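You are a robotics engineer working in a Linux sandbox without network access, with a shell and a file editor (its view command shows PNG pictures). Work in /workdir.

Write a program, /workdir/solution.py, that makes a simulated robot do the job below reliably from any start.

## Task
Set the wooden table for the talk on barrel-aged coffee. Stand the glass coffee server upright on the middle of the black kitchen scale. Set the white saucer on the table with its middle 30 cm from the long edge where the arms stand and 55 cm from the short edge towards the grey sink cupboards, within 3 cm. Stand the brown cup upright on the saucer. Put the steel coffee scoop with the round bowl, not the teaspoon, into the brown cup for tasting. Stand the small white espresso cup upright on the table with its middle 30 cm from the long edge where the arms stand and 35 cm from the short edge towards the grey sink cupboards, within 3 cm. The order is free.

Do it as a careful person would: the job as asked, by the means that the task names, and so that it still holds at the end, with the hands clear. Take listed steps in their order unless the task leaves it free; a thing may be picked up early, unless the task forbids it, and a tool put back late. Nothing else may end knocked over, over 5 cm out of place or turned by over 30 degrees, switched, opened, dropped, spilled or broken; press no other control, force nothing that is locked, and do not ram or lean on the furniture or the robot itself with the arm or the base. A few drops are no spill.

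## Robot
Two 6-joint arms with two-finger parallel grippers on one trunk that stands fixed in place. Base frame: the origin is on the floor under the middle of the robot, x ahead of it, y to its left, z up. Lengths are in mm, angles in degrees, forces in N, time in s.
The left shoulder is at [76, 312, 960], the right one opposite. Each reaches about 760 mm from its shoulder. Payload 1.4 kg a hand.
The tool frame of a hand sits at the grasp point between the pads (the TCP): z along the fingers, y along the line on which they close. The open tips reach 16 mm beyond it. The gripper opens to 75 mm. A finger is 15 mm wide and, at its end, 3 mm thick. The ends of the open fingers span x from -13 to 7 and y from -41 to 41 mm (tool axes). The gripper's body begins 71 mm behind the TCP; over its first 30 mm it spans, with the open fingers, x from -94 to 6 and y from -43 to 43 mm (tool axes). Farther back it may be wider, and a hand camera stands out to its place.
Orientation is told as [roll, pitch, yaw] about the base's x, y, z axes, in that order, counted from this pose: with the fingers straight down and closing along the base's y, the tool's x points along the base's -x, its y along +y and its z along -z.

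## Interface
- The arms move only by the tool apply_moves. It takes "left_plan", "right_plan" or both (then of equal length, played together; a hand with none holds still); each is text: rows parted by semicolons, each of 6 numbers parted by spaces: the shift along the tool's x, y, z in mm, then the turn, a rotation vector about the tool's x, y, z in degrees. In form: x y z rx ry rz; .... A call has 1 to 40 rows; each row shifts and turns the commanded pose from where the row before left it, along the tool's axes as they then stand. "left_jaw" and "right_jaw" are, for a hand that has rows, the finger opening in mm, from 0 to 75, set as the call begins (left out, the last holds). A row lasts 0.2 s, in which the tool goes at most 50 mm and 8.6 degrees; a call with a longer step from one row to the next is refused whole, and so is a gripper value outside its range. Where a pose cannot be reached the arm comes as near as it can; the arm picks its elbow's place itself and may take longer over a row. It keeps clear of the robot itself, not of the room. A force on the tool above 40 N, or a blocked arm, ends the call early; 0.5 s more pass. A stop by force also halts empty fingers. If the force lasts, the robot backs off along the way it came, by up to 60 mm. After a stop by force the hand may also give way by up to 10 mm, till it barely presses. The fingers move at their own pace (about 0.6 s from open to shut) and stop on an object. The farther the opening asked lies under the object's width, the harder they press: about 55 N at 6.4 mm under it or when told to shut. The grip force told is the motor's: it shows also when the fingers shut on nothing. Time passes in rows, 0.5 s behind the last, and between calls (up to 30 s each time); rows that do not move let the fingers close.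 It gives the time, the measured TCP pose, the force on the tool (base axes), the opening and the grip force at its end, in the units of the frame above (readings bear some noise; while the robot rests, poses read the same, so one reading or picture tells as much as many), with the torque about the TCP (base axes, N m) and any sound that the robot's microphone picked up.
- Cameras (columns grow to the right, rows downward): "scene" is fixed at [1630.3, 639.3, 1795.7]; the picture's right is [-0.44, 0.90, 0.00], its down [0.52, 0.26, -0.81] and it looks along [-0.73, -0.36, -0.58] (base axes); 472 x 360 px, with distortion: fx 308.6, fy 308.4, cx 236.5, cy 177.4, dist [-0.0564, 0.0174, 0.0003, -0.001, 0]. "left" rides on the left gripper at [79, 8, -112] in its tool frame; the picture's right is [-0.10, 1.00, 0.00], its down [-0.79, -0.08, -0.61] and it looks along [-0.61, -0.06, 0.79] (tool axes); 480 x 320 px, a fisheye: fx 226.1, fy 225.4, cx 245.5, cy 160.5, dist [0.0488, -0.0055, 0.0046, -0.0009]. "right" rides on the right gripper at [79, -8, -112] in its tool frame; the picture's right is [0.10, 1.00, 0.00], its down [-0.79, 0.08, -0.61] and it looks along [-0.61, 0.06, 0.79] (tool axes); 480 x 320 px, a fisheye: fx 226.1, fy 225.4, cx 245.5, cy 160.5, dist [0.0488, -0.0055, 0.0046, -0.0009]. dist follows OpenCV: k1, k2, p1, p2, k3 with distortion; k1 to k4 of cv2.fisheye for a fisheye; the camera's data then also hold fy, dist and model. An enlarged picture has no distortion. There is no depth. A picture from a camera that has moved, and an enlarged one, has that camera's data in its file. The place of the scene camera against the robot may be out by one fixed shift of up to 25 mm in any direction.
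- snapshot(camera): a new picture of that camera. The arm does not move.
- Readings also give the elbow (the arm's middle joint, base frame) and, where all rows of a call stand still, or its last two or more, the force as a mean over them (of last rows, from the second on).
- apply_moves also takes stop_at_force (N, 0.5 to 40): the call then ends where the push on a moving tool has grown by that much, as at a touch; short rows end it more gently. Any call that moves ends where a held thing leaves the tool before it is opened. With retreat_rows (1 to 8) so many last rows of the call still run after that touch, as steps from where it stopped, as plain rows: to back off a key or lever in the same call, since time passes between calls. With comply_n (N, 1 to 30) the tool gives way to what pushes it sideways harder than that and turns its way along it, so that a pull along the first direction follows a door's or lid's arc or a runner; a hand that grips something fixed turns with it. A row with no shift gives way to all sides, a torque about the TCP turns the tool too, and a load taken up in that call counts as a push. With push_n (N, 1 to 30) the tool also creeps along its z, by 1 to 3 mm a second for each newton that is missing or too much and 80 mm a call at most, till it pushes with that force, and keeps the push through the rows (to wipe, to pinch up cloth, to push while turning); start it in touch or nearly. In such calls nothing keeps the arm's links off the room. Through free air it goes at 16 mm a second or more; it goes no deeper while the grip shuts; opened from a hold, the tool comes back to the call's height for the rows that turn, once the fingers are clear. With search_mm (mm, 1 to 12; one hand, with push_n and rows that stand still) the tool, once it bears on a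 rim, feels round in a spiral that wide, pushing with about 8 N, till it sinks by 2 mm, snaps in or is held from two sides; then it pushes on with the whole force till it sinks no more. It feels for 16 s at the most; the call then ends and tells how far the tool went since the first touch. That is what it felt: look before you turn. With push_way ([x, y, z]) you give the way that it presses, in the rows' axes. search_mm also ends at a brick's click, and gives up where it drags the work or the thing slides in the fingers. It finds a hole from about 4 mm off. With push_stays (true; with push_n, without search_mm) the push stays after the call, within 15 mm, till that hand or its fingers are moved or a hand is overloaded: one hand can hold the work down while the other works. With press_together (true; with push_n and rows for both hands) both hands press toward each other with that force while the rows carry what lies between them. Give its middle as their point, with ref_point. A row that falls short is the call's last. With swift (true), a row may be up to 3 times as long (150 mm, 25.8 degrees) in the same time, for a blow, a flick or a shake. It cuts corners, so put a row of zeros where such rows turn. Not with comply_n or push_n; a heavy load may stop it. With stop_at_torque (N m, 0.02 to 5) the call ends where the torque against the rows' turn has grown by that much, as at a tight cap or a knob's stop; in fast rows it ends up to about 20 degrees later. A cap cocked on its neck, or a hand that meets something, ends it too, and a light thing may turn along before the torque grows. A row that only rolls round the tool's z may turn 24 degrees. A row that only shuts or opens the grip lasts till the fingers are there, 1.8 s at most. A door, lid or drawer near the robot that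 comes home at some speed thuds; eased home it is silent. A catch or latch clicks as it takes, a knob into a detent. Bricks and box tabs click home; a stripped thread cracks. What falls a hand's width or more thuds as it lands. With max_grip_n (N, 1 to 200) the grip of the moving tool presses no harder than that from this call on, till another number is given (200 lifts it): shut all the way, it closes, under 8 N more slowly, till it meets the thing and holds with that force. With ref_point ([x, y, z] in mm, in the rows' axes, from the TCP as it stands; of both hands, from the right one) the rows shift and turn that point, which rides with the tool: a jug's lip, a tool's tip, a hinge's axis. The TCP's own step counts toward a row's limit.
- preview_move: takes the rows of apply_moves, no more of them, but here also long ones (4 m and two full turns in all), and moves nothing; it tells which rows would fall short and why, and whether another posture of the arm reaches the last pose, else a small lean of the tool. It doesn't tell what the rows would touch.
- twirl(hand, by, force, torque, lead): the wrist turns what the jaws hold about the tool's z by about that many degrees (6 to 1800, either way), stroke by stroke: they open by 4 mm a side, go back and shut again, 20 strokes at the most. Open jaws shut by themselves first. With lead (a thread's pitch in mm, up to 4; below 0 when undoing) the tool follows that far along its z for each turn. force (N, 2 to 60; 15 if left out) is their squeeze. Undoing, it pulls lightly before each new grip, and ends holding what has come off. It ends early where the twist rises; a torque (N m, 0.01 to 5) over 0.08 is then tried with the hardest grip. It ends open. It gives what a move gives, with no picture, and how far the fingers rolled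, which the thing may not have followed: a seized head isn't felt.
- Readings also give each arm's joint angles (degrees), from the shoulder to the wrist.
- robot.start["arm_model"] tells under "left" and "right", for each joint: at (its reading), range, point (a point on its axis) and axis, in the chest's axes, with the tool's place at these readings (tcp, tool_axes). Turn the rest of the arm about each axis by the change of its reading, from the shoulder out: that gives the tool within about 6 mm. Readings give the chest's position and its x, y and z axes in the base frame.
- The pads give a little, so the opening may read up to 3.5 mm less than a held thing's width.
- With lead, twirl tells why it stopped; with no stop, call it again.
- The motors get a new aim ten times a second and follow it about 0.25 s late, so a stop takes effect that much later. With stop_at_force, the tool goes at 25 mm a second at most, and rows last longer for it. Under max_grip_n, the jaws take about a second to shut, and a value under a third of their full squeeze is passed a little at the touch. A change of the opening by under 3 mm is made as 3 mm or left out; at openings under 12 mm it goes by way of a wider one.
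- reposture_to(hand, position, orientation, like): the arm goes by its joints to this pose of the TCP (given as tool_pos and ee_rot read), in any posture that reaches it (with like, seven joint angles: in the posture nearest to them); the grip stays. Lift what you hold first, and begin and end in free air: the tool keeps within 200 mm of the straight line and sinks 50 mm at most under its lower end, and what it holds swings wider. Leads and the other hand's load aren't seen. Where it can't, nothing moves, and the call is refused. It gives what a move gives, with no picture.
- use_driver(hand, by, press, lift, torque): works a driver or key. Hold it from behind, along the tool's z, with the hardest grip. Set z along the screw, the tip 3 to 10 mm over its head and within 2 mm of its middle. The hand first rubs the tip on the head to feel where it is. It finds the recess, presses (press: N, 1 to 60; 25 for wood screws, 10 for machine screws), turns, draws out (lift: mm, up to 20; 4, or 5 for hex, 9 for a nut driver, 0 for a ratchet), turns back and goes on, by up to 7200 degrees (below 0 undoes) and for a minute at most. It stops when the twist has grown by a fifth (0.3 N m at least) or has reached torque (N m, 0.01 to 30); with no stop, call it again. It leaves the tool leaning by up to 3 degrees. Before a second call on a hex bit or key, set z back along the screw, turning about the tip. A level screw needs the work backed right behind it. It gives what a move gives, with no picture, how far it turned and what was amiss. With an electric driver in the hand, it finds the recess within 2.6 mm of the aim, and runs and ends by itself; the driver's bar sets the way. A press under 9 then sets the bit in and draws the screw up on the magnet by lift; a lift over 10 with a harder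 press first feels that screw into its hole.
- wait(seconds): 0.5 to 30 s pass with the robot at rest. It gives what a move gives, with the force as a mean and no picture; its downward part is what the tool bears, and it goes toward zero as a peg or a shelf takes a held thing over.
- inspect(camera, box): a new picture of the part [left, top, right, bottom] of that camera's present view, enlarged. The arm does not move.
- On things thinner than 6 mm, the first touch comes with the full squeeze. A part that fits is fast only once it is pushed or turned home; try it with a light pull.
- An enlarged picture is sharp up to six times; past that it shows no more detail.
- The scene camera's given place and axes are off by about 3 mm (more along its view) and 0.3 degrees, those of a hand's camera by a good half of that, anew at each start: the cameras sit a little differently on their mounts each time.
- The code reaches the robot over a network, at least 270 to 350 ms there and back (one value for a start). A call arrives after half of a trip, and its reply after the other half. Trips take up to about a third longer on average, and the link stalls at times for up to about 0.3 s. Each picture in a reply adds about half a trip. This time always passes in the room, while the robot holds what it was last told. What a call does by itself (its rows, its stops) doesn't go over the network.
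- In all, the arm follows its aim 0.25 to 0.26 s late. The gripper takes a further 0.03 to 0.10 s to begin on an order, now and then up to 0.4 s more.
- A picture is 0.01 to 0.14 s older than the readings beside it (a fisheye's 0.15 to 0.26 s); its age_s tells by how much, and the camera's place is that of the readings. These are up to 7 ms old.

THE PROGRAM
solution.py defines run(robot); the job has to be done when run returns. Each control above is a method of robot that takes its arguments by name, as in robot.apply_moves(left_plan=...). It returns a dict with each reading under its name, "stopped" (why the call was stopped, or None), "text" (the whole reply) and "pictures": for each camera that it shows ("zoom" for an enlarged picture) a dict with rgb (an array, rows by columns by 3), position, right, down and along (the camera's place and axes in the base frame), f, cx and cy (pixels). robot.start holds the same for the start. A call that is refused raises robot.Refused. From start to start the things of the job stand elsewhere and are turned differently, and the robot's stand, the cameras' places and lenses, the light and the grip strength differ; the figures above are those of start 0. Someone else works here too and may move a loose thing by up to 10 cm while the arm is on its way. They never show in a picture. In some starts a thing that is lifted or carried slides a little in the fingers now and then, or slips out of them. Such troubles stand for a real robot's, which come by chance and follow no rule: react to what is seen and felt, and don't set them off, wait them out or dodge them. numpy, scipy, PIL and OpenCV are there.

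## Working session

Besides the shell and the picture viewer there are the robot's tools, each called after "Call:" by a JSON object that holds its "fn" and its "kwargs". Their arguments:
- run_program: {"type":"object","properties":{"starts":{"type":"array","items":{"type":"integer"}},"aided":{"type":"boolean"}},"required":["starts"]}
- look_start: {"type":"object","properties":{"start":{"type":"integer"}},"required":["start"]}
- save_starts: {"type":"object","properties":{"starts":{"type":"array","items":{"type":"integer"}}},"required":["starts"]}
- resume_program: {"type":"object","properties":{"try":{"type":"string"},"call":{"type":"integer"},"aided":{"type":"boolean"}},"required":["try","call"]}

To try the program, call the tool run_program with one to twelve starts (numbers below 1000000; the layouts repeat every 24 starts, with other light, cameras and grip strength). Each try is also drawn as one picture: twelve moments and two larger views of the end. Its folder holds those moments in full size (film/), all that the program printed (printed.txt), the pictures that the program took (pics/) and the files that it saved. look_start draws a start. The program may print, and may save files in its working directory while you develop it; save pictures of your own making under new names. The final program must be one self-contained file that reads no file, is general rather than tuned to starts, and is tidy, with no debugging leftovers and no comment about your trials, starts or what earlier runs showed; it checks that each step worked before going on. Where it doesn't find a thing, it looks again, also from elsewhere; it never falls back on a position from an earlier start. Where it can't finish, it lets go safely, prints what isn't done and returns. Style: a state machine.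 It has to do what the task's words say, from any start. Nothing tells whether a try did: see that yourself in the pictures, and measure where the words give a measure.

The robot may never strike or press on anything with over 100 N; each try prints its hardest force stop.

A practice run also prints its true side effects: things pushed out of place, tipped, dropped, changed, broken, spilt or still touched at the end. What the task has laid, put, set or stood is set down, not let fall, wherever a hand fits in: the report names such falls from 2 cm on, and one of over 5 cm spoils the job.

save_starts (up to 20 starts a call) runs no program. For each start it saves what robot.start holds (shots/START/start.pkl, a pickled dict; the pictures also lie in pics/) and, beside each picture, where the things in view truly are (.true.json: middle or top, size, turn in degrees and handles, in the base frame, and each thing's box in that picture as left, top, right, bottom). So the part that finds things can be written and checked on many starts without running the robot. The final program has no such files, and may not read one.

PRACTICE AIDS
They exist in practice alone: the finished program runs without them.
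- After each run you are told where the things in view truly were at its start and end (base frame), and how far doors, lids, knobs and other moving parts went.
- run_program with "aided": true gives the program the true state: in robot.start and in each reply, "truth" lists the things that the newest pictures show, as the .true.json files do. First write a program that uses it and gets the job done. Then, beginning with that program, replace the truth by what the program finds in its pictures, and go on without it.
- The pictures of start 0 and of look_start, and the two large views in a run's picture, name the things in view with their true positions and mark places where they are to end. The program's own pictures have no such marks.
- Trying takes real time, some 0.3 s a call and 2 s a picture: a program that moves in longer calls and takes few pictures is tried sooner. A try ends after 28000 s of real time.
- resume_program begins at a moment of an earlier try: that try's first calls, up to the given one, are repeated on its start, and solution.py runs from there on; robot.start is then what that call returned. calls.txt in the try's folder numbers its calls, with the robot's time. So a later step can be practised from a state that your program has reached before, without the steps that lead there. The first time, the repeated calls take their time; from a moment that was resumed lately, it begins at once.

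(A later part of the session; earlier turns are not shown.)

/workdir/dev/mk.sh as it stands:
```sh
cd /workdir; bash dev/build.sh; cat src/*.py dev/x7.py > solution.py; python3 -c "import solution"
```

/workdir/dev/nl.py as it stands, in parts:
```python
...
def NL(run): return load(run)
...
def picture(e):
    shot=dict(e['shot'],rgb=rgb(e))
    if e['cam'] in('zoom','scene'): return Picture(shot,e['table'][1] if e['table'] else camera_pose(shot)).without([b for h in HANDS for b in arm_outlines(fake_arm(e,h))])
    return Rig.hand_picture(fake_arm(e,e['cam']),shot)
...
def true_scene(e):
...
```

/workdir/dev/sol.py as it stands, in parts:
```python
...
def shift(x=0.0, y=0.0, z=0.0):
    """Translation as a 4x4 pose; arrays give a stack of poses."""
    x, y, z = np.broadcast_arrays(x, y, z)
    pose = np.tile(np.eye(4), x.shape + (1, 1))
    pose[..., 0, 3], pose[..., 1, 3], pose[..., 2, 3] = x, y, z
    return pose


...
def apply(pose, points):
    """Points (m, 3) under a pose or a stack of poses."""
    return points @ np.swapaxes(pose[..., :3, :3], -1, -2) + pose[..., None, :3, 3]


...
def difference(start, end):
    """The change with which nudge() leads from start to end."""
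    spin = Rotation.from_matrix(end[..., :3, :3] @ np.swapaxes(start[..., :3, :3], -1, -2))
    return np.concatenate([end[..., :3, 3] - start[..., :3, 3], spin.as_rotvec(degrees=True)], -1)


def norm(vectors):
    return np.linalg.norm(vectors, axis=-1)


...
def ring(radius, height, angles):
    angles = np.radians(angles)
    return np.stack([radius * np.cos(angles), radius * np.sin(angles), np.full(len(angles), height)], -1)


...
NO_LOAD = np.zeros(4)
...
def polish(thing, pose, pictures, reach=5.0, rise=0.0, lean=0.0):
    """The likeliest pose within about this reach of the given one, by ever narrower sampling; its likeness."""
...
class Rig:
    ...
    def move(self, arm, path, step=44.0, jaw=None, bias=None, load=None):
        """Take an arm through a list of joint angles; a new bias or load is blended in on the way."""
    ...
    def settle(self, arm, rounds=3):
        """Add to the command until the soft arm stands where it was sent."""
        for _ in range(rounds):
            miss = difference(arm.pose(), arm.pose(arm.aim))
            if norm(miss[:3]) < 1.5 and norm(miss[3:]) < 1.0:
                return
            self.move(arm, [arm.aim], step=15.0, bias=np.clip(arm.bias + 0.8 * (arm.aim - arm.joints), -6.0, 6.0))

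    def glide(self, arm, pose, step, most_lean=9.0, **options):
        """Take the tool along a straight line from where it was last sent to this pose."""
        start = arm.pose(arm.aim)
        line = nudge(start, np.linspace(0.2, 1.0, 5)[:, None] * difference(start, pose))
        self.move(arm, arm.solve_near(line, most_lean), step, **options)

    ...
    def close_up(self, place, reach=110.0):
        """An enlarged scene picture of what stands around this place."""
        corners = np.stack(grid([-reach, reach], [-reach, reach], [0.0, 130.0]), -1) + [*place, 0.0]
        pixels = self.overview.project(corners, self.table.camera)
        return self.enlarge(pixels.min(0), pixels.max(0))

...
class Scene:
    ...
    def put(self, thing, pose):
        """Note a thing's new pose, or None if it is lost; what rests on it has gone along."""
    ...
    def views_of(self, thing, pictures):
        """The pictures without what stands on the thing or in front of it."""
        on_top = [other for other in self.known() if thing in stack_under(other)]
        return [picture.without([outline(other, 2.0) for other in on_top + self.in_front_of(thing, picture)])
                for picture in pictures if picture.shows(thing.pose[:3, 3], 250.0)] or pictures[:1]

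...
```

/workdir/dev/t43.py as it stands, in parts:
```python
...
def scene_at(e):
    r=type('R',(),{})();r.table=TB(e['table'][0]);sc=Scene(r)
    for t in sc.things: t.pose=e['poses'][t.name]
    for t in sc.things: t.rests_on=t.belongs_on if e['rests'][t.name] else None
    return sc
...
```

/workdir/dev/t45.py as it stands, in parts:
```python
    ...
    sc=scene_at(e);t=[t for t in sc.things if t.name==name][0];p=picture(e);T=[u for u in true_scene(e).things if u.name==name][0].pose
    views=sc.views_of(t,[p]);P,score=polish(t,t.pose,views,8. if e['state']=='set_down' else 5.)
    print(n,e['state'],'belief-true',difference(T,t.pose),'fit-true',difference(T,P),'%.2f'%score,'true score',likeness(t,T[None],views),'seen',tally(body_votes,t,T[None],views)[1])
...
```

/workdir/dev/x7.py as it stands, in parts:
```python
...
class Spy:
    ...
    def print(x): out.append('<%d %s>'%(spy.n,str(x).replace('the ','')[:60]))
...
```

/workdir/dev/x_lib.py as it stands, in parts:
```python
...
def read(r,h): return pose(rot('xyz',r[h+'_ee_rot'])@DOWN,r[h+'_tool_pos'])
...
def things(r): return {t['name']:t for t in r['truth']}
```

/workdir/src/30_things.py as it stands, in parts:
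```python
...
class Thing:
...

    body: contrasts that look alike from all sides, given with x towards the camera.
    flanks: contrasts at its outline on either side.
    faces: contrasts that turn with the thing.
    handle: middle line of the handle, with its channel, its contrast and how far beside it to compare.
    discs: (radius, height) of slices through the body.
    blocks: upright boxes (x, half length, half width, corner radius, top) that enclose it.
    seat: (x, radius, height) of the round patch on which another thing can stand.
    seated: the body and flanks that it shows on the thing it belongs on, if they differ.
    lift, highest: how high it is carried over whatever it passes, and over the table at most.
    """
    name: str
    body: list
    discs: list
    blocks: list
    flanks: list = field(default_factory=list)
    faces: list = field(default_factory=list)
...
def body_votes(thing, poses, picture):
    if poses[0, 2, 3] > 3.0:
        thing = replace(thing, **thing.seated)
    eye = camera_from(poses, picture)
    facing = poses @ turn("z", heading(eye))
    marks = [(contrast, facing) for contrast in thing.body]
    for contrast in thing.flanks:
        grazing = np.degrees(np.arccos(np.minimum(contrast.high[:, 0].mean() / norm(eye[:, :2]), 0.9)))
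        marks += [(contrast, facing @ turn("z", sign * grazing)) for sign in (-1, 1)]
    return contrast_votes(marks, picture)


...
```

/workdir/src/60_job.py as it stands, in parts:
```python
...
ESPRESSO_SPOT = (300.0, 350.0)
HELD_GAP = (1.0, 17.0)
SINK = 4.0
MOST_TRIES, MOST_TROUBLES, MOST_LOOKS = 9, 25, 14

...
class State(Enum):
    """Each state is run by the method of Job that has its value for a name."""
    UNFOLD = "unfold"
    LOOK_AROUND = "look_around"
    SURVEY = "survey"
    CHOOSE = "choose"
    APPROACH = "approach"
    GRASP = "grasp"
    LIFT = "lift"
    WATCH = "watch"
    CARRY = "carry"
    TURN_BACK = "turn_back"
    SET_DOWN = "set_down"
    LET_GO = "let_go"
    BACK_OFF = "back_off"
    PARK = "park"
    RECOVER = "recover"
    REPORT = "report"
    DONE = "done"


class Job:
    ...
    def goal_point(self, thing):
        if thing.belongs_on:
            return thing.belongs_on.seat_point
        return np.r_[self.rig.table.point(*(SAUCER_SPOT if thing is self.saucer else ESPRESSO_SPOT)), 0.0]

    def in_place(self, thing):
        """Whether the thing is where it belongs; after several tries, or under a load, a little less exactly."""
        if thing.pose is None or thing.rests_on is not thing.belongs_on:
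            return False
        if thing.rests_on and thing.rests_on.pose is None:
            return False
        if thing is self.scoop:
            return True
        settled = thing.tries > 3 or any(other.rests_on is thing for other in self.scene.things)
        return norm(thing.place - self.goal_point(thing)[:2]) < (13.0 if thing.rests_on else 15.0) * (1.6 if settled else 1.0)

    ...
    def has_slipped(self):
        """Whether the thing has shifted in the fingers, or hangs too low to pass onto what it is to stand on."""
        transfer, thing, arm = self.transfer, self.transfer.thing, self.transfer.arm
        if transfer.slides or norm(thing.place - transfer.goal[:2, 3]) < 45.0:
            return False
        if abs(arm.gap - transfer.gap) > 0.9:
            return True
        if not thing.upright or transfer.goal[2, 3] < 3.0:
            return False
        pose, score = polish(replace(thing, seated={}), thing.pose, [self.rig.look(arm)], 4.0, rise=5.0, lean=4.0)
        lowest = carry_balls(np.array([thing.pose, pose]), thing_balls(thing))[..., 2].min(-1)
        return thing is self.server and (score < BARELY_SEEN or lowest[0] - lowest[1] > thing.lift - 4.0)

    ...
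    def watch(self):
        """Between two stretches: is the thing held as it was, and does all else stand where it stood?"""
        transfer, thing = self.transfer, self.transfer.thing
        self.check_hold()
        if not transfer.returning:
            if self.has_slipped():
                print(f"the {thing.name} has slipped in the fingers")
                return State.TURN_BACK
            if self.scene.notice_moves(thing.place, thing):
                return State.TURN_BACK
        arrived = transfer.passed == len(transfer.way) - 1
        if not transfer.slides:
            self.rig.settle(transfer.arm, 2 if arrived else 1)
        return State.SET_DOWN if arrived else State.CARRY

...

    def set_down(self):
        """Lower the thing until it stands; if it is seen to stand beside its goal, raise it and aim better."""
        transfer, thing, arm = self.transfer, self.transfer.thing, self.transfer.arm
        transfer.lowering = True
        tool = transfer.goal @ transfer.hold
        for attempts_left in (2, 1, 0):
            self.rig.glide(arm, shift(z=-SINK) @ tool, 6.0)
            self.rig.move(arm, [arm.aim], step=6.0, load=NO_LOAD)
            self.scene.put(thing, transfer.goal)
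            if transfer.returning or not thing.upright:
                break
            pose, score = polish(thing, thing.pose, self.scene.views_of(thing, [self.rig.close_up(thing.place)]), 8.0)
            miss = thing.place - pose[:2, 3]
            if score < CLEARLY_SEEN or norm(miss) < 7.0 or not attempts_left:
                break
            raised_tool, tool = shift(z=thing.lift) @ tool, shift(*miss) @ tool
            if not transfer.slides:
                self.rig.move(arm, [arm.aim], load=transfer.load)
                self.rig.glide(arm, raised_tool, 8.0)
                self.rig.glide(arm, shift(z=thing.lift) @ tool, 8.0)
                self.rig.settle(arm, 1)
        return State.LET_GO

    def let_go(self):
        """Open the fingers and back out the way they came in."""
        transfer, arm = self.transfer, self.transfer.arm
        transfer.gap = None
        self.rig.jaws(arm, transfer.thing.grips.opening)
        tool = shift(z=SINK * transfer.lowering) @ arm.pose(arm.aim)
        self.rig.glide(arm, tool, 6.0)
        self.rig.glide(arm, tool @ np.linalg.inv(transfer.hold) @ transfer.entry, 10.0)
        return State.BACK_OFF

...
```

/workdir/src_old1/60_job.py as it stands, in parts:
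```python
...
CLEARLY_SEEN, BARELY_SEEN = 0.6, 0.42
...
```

View /workdir/dev/m.png

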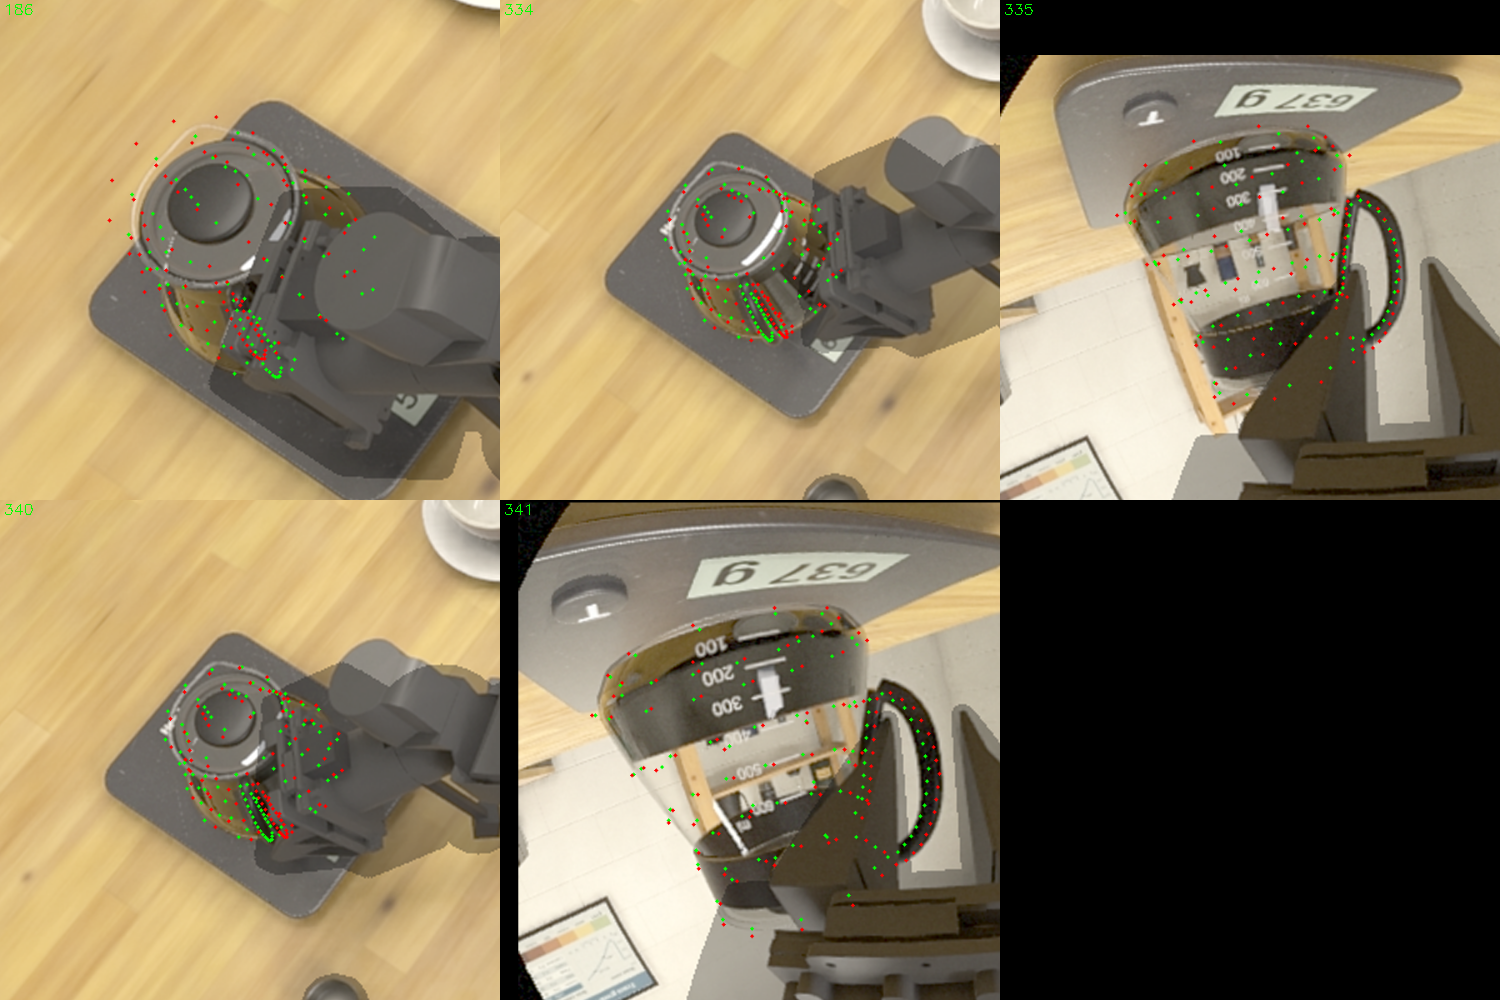

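```bash
cd /workdir/dev; cat > t46.py <<'E'
from t43 import *
import glob,collections
R=collections.defaultdict(list)
for run in sys.argv[1:]:
    L=NL(run)
    for e in L:
        if e['kind']!='pic' or e['thing']!='server' or e['state'] not in('grasp','set_down') or not e['rests']['server']: continue
        sc=scene_at(e);t=sc.things[3];p=picture(e);T=true_scene(e).things[3].pose
        if T[2,3]<10: continue
        views=sc.views_of(t,[p]) if e['cam']=='zoom' else [p]
        out=''
        for k,u in dict(seated=t,plain=replace(t,seated={}),both=replace(t,seated=dict(body=t.body[1:4]+t.seated['body'],flanks=t.flanks[:1]+t.seated['flanks']))).items():
            P,score=polish(u,t.pose,views,8. if e['state']=='set_down' else 3.,rise=0 if e['cam']=='zoom' else 2.)
            d=difference(T,P);h=norm(apply(P,np.array([[79.,0,72]]))-apply(T,np.array([[79.,0,72]])))[0]
            R[e['state'],e['cam']=='zoom',k].append((norm(d[:2]),h,score))
E
cat >> t46.py <<'E'
for k in sorted(R): a=np.array(R[k]);print(k,len(a),'axis',np.sort(a[:,0]).round(),'handle',np.sort(a[:,1]).round(),'score %.2f'%a[:,2].mean())
E
python3 t46.py $(cd ../runs; ls -d 015*)
```

```text
('grasp', False, 'both') 22 axis [1. 1. 2. 2. 2. 2. 3. 3. 3. 4. 4. 4. 5. 5. 5. 5. 6. 6. 6. 6. 7. 9.] handle [ 3.  3.  4.  4.  4.  5.  5.  5.  5.  6.  6.  6.  6.  7.  8.  8.  8. 10. 13. 14. 15. 18.] score 0.75
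('grasp', False, 'plain') 22 axis [1. 1. 1. 2. 2. 3. 3. 3. 3. 3. 3. 4. 4. 4. 4. 4. 5. 5. 6. 6. 6. 7.] handle [ 3.  3.  3.  3.  3.  3.  4.  4.  4.  4.  4.  5.  5.  5.  6.  7.  7.  7.  8.  9. 14. 16.] score 0.91
('grasp', False, 'seated') 22 axis [2. 2. 2. 3. 3. 4. 4. 4. 5. 5. 5. 6. 6. 6. 7. 7. 7. 7. 7. 7. 9. 9.] handle [ 3.  3.  3.  4.  5.  5.  5.  5.  6.  6.  6.  7.  7.  8. 10. 10. 12. 12. 13. 14. 15. 17.] score 0.81
('grasp', True, 'both') 22 axis [0. 0. 1. 1. 2. 2. 2. 2. 2. 2. 3. 3. 3. 3. 3. 3. 3. 3. 4. 4. 4. 4.] handle [ 2.  2.  2.  2.  3.  3.  3.  3.  3.  3.  3.  3.  4.  4.  4.  4.  6.  6. 10. 12. 12. 15.] score 0.60
('grasp', True, 'plain') 22 axis [2. 2. 2. 3. 3. 3. 3. 3. 3. 3. 3. 4. 4. 4. 4. 4. 4. 5. 5. 5. 8. 8.] handle [ 1.  1.  1.  1.  1.  2.  2.  2.  2.  2.  2.  3.  3.  5.  5.  5.  7.  8. 12. 13. 13. 17.] score 0.44
('grasp', True, 'seated') 22 axis [0. 1. 1. 1. 2. 2. 2. 2. 2. 2. 2. 2. 2. 3. 3. 4. 4. 4. 4. 4. 4. 4.] handle [ 1.  1.  2.  2.  2.  2.  2.  3.  3.  3.  3.  3.  4.  4.  4.  4.  6.  6. 11. 12. 12. 15.] score 0.72
('set_down', True, 'both') 20 axis [ 0.  1.  1.  1.  2.  2.  2.  2.  2.  3.  3.  3.  3.  3.  3.  3.  6.  7. 11. 11.] handle [ 2.  2.  2.  2.  3.  4.  4.  4.  5.  6.  6.  7.  7.  7.  9. 13. 13. 14. 15. 16.] score 0.65
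('set_down', True, 'plain') 20 axis [ 2.  2.  3.  3.  4.  5.  6.  6.  6.  7.  7.  8.  8.  8.  9.  9. 10. 10. 13. 16.] handle [ 1.  3.  3.  5.  6.  6.  9.  9.  9. 10. 10. 11. 11. 12. 12. 13. 13. 14. 14. 17.] score 0.46
('set_down', True, 'seated') 20 axis [ 1.  1.  1.  1.  1.  1.  1.  2.  2.  2.  2.  2.  2.  3.  4.  4.  8.  9. 15. 16.] handle [ 1.  2.  2.  3.  3.  4.  4.  5.  5.  5.  6.  6.  7.  9. 11. 11. 13. 15. 15. 15.] score 0.75
```

```bash
cd /workdir/dev; cat t39.py; python3 t39.py "brown cup" $(cd ../runs; ls -d 015*) | cut -c1-260 | head -70
```

```text
from nl import *
import re
# server transfers: per stretch gap, tilt, true hang, measured hang and score
for run in sys.argv[2:]:
    L=NL(run);line='';name=sys.argv[1];tname=KEY[name][0];print('==',run)
    for e,f in zip(L,L[1:]):
        if e['thing']!=name: continue
        if e['state']=='grasp' and f['state']!='grasp':
            if line: print(line)
            line=f"{e['n']} g{e['plan']['grip']} F{re.search(e['hand']+r'_grip_force: (.*)',e['text']).group(1) if 'text' in e else ''} {f['arms'][e['hand']]['gap']}"
        if e['kind']=='pic' and e['state']=='watch' and e['cam']!='zoom':
            th=[t for t in make_things() if t.name==name][0];th.seated={};th.pose=e['poses'][name];t=e['truth'][tname]
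            pose,score=polish(th,th.pose,[picture(e)],4.,rise=5.,lean=4.);low=carry_balls(np.array([th.pose,pose]),thing_balls(th))[...,2].min(-1)
            R=52 if name=='server' else 24;tl=np.radians(t.get('tilt',0));true=t['centre'][2]-900-(59.5 if name=='server' else 29.3)*np.cos(tl)-(R+(11 if name=='server' else 0))*np.sin(tl)
            line+=f" [z{th.pose[2,3]:.0f} g{e['arms'][e['hand']]['gap']:.1f} t{t.get('tilt',0)} T{true:.0f} M{low[1]-2:.0f} h{low[0]-low[1]:.0f} s{score:.1f}]"
    print(line)
== 015_start26
292 g134 F57.9 5.2 [z14 g5.2 t2 T13 M12 h0 s1.1] [z20 g5.2 t1 T19 M17 h1 s1.1] [z41 g5.2 t1 T40 M38 h1 s1.1]
== 015_start27
251 g155 F52.1 6.5 [z12 g6.4 t1 T8 M10 h1 s0.5] [z24 g6.4 t2 T21 M22 h1 s0.5] [z40 g6.4 t2 T39 M40 h-1 s0.5]
== 015_start28
187 g76 F49.8 5.4 [z15 g5.4 t1 T12 M10 h5 s0.6] [z21 g5.4 t1 T18 M26 h-6 s0.6] [z38 g5.4 t1 T35 M37 h0 s0.6] [z42 g5.4 t1 T38 M41 h-0 s0.6]
== 015_start29
185 g137 F59.8 6.8 [z10 g6.8 t2 T5 M12 h-3 s0.6] [z30 g6.8 t2 T24 M30 h-2 s0.5] [z42 g6.8 t2 T36 M42 h-2 s0.5] [z38 g6.8 t2 T33 M38 h-1 s0.4]
== 015_start30
280 g161 F52.9 6.4 [z14 g6.1 t3 T2 M11 h2 s0.8] [z20 g6.1 t3 T10 M18 h2 s0.8] [z37 g6.1 t3 T27 M34 h1 s0.8] [z39 g6.1 t3 T29 M37 h1 s0.8]
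== 015_start31
274 g11 F53.2 6.6 [z13 g6.6 t2 T9 M15 h-3 s0.4] [z46 g6.6 t2 T41 M49 h-4 s0.4]
== 015_start38
256 g11 F55.0 6.7 [z11 g6.5 t3 T3 M11 h-1 s0.5] [z44 g6.5 t2 T37 M49 h-6 s0.5] [z42 g6.5 t2 T34 M48 h-7 s0.6]
== 015_start39
227 g165 F53.1 5.1 [z12 g5.1 t1 T10 M12 h-2 s0.7] [z25 g4.9 t2 T25 M25 h-2 s0.7] [z41 g4.9 t1 T40 M42 h-2 s0.8] [z40 g4.9 t1 T39 M40 h-2 s0.7]
== 015_start40
460 g94 F53.8 5.4 [z16 g5.4 t1 T10 M14 h1 s0.9] [z22 g5.4 t2 T17 M22 h-1 s0.9]
518 g94 F54.0 5.1 [z12 g5.1 t3 T2 M8 h2 s0.9]
577 g94 F54.2 5.4 [z15 g5.1 t1 T8 M13 h1 s0.8] [z41 g5.1 t1 T34 M40 h-0 s0.9] [z43 g5.1 t1 T34 M40 h1 s0.9]
673 g106 F54.5 5.4 [z8 g5.4 t1 T3 M8 h-2 s0.6] [z46 g5.4 t1 T43 M45 h0 s0.6]
== 015_start41
166 g44 F54.8 4.8 [z13 g4.8 t1 T11 M13 h-1 s1.0] [z23 g4.8 t1 T21 M21 h-0 s1.0] [z40 g4.8 t1 T39 M40 h-1 s1.0]
== 015_start42
328 g170 F57.5 5.2 [z13 g5.2 t1 T12 M14 h-2 s0.7] [z32 g5.2 t2 T30 M32 h-1 s0.7] [z39 g5.2 t2 T36 M38 h-1 s0.6]
== 015_start43
198 g117 F56.0 5.0 [z15 g4.8 t1 T18 M14 h-0 s0.8] [z19 g4.8 t2 T23 M19 h-1 s0.7] [z40 g4.8 t2 T44 M39 h-0 s0.8]
```

```bash
cd /workdir; python3 - <<'E'
def sub(p,a,b):
    s=open(p).read();assert s.count(a)==1,(p,a);open(p,'w').write(s.replace(a,b))
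j='src/60_job.py'
sub(j,'HELD_GAP = (1.0, 17.0)\nSINK = 4.0\n','HELD_GAP = (0.5, 17.0)\nSINK, CREEP = 4.0, 4.0\n')
sub(j,'''        return norm(thing.place - self.goal_point(thing)[:2]) < (13.0 if thing.rests_on else 15.0) * (1.6 if settled else 1.0)''',
'''        return norm(thing.place - self.goal_point(thing)[:2]) < (12.0 if thing is self.cup else 15.0) * (1.6 if settled else 1.0)''')
sub(j,'''        """Whether the thing has shifted in the fingers, or hangs too low to pass onto what it is to stand on."""''',
'''        """Whether the thing has shifted in the fingers, or the server hangs too low to pass onto the scale."""''')
sub(j,'''        if not thing.upright or transfer.goal[2, 3] < 3.0:
            return False
        pose, score = polish(replace(thing, seated={}), thing.pose,''','''        if thing is not self.server or transfer.goal[2, 3] < 3.0:
            return False
        pose, score = polish(thing, thing.pose,''')
sub(j,'''        return thing is self.server and (score < BARELY_SEEN or lowest[0] - lowest[1] > thing.lift - 4.0)''',
'''        return score < BARELY_SEEN or lowest[0] - lowest[1] > thing.lift - 4.0''')
s=open(j).read();a=s.index('    def set_down(self):');b=s.index('    def let_go(self):')
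s=s[:a]+'''    def set_down(self):
        """Lower the thing until it stands, aiming a little short: the soft arm creeps outwards as it is relieved."""
        transfer, thing, arm = self.transfer, self.transfer.thing, self.transfer.arm
        transfer.lowering = True
        short = CREEP * (thing.upright and not transfer.slides) * ring(-1.0, 0.0, arm.aim[:1])[0]
        self.rig.glide(arm, shift(*short) @ shift(z=-SINK) @ transfer.goal @ transfer.hold, 6.0)
        self.rig.move(arm, [arm.aim], step=6.0, load=NO_LOAD)
        self.scene.put(thing, transfer.goal)
        return State.LET_GO if transfer.returning or thing in (self.server, self.scoop) else State.ADJUST

    def adjust(self):
        """If the thing is seen to stand beside its goal, raise it and set it down again, aiming better."""
        transfer, thing, arm = self.transfer, self.transfer.thing, self.transfer.arm
        for _ in range(2):
            pose, score = polish(thing, thing.pose, self.scene.views_of(thing, [self.rig.close_up(thing.place)]), 8.0)
            miss = thing.place - pose[:2, 3]
            if score < CLEARLY_SEEN or norm(miss) < 7.0:
                break
            tool, up, across = arm.pose(arm.aim), shift(z=SINK + thing.lift), shift(*0.7 * miss)
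            self.rig.move(arm, [arm.aim], load=transfer.load)
            self.rig.glide(arm, up @ tool, 8.0)
            self.rig.glide(arm, across @ up @ tool, 8.0)
            self.rig.settle(arm, 1)
            self.rig.glide(arm, across @ tool, 6.0)
            self.rig.move(arm, [arm.aim], step=6.0, load=NO_LOAD)
        return State.LET_GO

'''+s[b:]
open(j,'w').write(s)
sub(j,'''    LET_GO = "let_go"''','''    ADJUST = "adjust"
    LET_GO = "let_go"''')
sub(j,'''        if not transfer.returning:
            return State.TURN_BACK
        transfer.goal =''','''        if thing.upright and norm(difference(below, transfer.goal)[:2]) < 20.0:
            return State.SET_DOWN
        if not transfer.returning:
            return State.TURN_BACK
        transfer.goal =''')
t='src/30_things.py'
sub(t,'''    if poses[0, 2, 3] > 3.0:
        thing = replace''','''    if poses[0, 2, 3] > 3.0 and picture.pose[2, 3] > 200.0:
        thing = replace''')
sub(t,'''seated: the body and flanks that it shows on the thing it belongs on, if they differ.''','''seated: the body and flanks that it shows from above on the thing it belongs on, if they differ.''')
E
bash dev/mk.sh; cat dev/mock.py | head -150
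```

```text
from t9 import *
import sol
class FR:
    class Refused(Exception):pass
    def __init__(s,st):
        s.start=st;s.rep=dict(st);s.cmd={h:Arm(s,h).read_pose for h in HANDS};s.calls=0;s.low=0
    def apply_moves(s,**k):
        s.calls+=1
        for h,side in zip(HANDS,(1.,-1.)):
            if h+'_plan' in k:
                rows=k[h+'_plan'].split(';');assert len(rows)<=40
                for r in rows:
                    v=np.array(r.split(),float);assert norm(v[:3])<=50 and norm(v[3:])<=8.6,v
                    s.cmd[h]=s.cmd[h]@nudge(np.eye(4),v);q=solve_joints(side,s.cmd[h])
                    assert (q>JOINT_LOW-1.2).all() and (q<JOINT_HIGH+1.2).all(),q
                T=s.cmd[h];s.rep[h+'_tool_pos']=T[:3,3]+[0,0,900];s.rep[h+'_ee_rot']=Rotation.from_matrix((T@DOWN)[:3,:3]).as_euler('xyz',degrees=True)
                s.rep[h+'_joint angles']=[-side*q[0],q[1],0,q[2]+90,q[3],90+side*q[4],-side*q[5]]
                if h+'_jaw' in k: s.rep[h+'_finger_gap']=max(5.,k[h+'_jaw'])
        return dict(s.rep,stopped=None,text='')
def dry(s,seed=None,mode=''):
    st=pickle.load(open(f'/workdir/shots/{s}/start.pkl','rb'));fr=FR(st);job=Job(fr);rig=job.rig;sc=job.scene;tr,c=truth(s);out=[]
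    rng=np.random.default_rng(seed);sol.STIFFNESS=np.full(6,1e6)
    def ft(): rig.table=TB(c)
    rig.find_table=ft;rig.scan=lambda d:[];rig.look=lambda a:type('P',(),dict(shot=0));rig.close_up=lambda *a:None;rig.calibrate=lambda *a:None
    def survey(p):
        for t in sc.things:
            if t.pose is None: sc.put(t,tr[t.name])
        return True
    sc.survey=survey;sc.views_of=lambda *a:[];sol.polish=lambda t,p,*a,**k:(p,1.);job.before_the_hand=lambda:job.transfer.thing.pose
    victim=None if seed is None else sc.things[rng.integers(1,6)] if mode=='pick' else sc.things[rng.integers(0,3)];left=[victim]
    def moves(place,held=None):
        T=job.transfer
        if left[0] and (held is None and T.thing is victim if mode=='pick' else held is not None and held.belongs_on is victim and norm(held.place-victim.place)<rng.uniform(60,300)):
            t=victim.rests_on or victim if mode!='pick' else victim
            for _ in range(200):
                a=rng.uniform(0,7);P=shift(*rng.uniform(40,100)*np.array([np.cos(a),np.sin(a)]))@t.pose;b=carry_balls(P,thing_balls(t))
                if clearance(b,[o for o in sc.known(t,held) if t not in stack_under(o)])>15 and rig.table.margin(b).min()>10: break
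            else: return {}
            left[0]=None;sc.put(t,P);out.append('!'+t.name[:3]);return {t:P}
        return {}
    sc.notice_moves=moves;ch=job.choose;rr=job.turn_back;job.has_slipped=lambda:False
    def choose():
        r=ch();T=job.transfer
        if T: out.append('%s%s/%s%d(%.1f,h%.0f)'%(T.thing.name[:3],'' if (T.goal[2,3]>3 if T.thing.belongs_on else norm(T.goal[:3,3]-job.goal_point(T.thing))<1) else '*',T.arm.hand[0],T.grip,T.cost,T.way[:,2,3].max()))
        return r
    def reroute():
        r=rr();out.append('BACK%d'%len(job.transfer.way));return r
    job.choose=choose;job.turn_back=reroute;t0=time.time();job.run()
    print(s,seed,'OK ' if not job.open_tasks() else 'FAIL',' '.join(out),'%.0fs'%(time.time()-t0),flush=True);return job
if __name__=='__main__':
    mode=sys.argv[1]
    for a in sys.argv[2:]:
        dry(int(a)%24,None if mode=='none' else int(a),mode)
```

```bash
cd /workdir/dev; (python3 mock.py none 0 1 8 9 10 > o1.txt 2>&1 &) ; python3 mock.py pick 11 12 13 20 2>&1 | tail; sleep 5; cat o1.txt
```

```text
11 11 OK  esp/r111(0.0,h13) sau/l5(0.1,h17) !sau ser/l11(1.0,h42) sau/l87(0.4,h26) bro/l68(0.2,h39) sco*/l4(0.6,h21) sco/l2(0.4,h95) 10s
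12 12 OK  esp/r28(0.1,h13) !esp esp/r130(0.1,h13) ser*/l4(1.4,h0) ser/l19(1.1,h42) sau/l57(0.0,h17) bro/l148(0.3,h39) sco/l8(0.8,h100) 6s
13 13 OK  esp/r142(0.1,h13) ser/l19(1.2,h43) sau/l50(0.2,h17) bro/l136(0.3,h39) sco/l2(0.6,h100) !sco sco/l2(0.6,h100) 9s
20 20 OK  esp/r153(0.0,h13) ser/l11(1.4,h45) sau/l68(0.2,h17) bro/l65(0.4,h39) sco/l7(1.0,h100) !sco sco/l2(0.7,h100) 8s
0 None OK  esp/l146(0.0,h13) ser/l21(2.1,h42) sau/l38(0.5,h17) bro/l104(0.2,h39) sco/l8(0.4,h96) 7s
1 None OK  esp/r57(0.0,h13) ser/l11(1.1,h43) sau/l9(0.1,h17) bro/r93(0.2,h39) sco/l2(1.4,h103) 8s
8 None OK  esp/r69(0.0,h13) ser/r7(2.4,h42) sau/l71(0.1,h17) bro/r99(0.2,h39) sco/l2(1.4,h103) 6s
9 None OK  esp/r81(0.0,h13) ser*/l6(1.6,h0) ser/l19(1.0,h43) sau/l10(0.2,h17) bro/r142(0.3,h39) sco/l2(1.4,h103) 5s
10 None OK  esp/r57(0.0,h13) ser/l11(1.0,h42) sau/l29(0.1,h17) bro/r64(0.3,h39) sco/l2(1.4,h103) 7s
```

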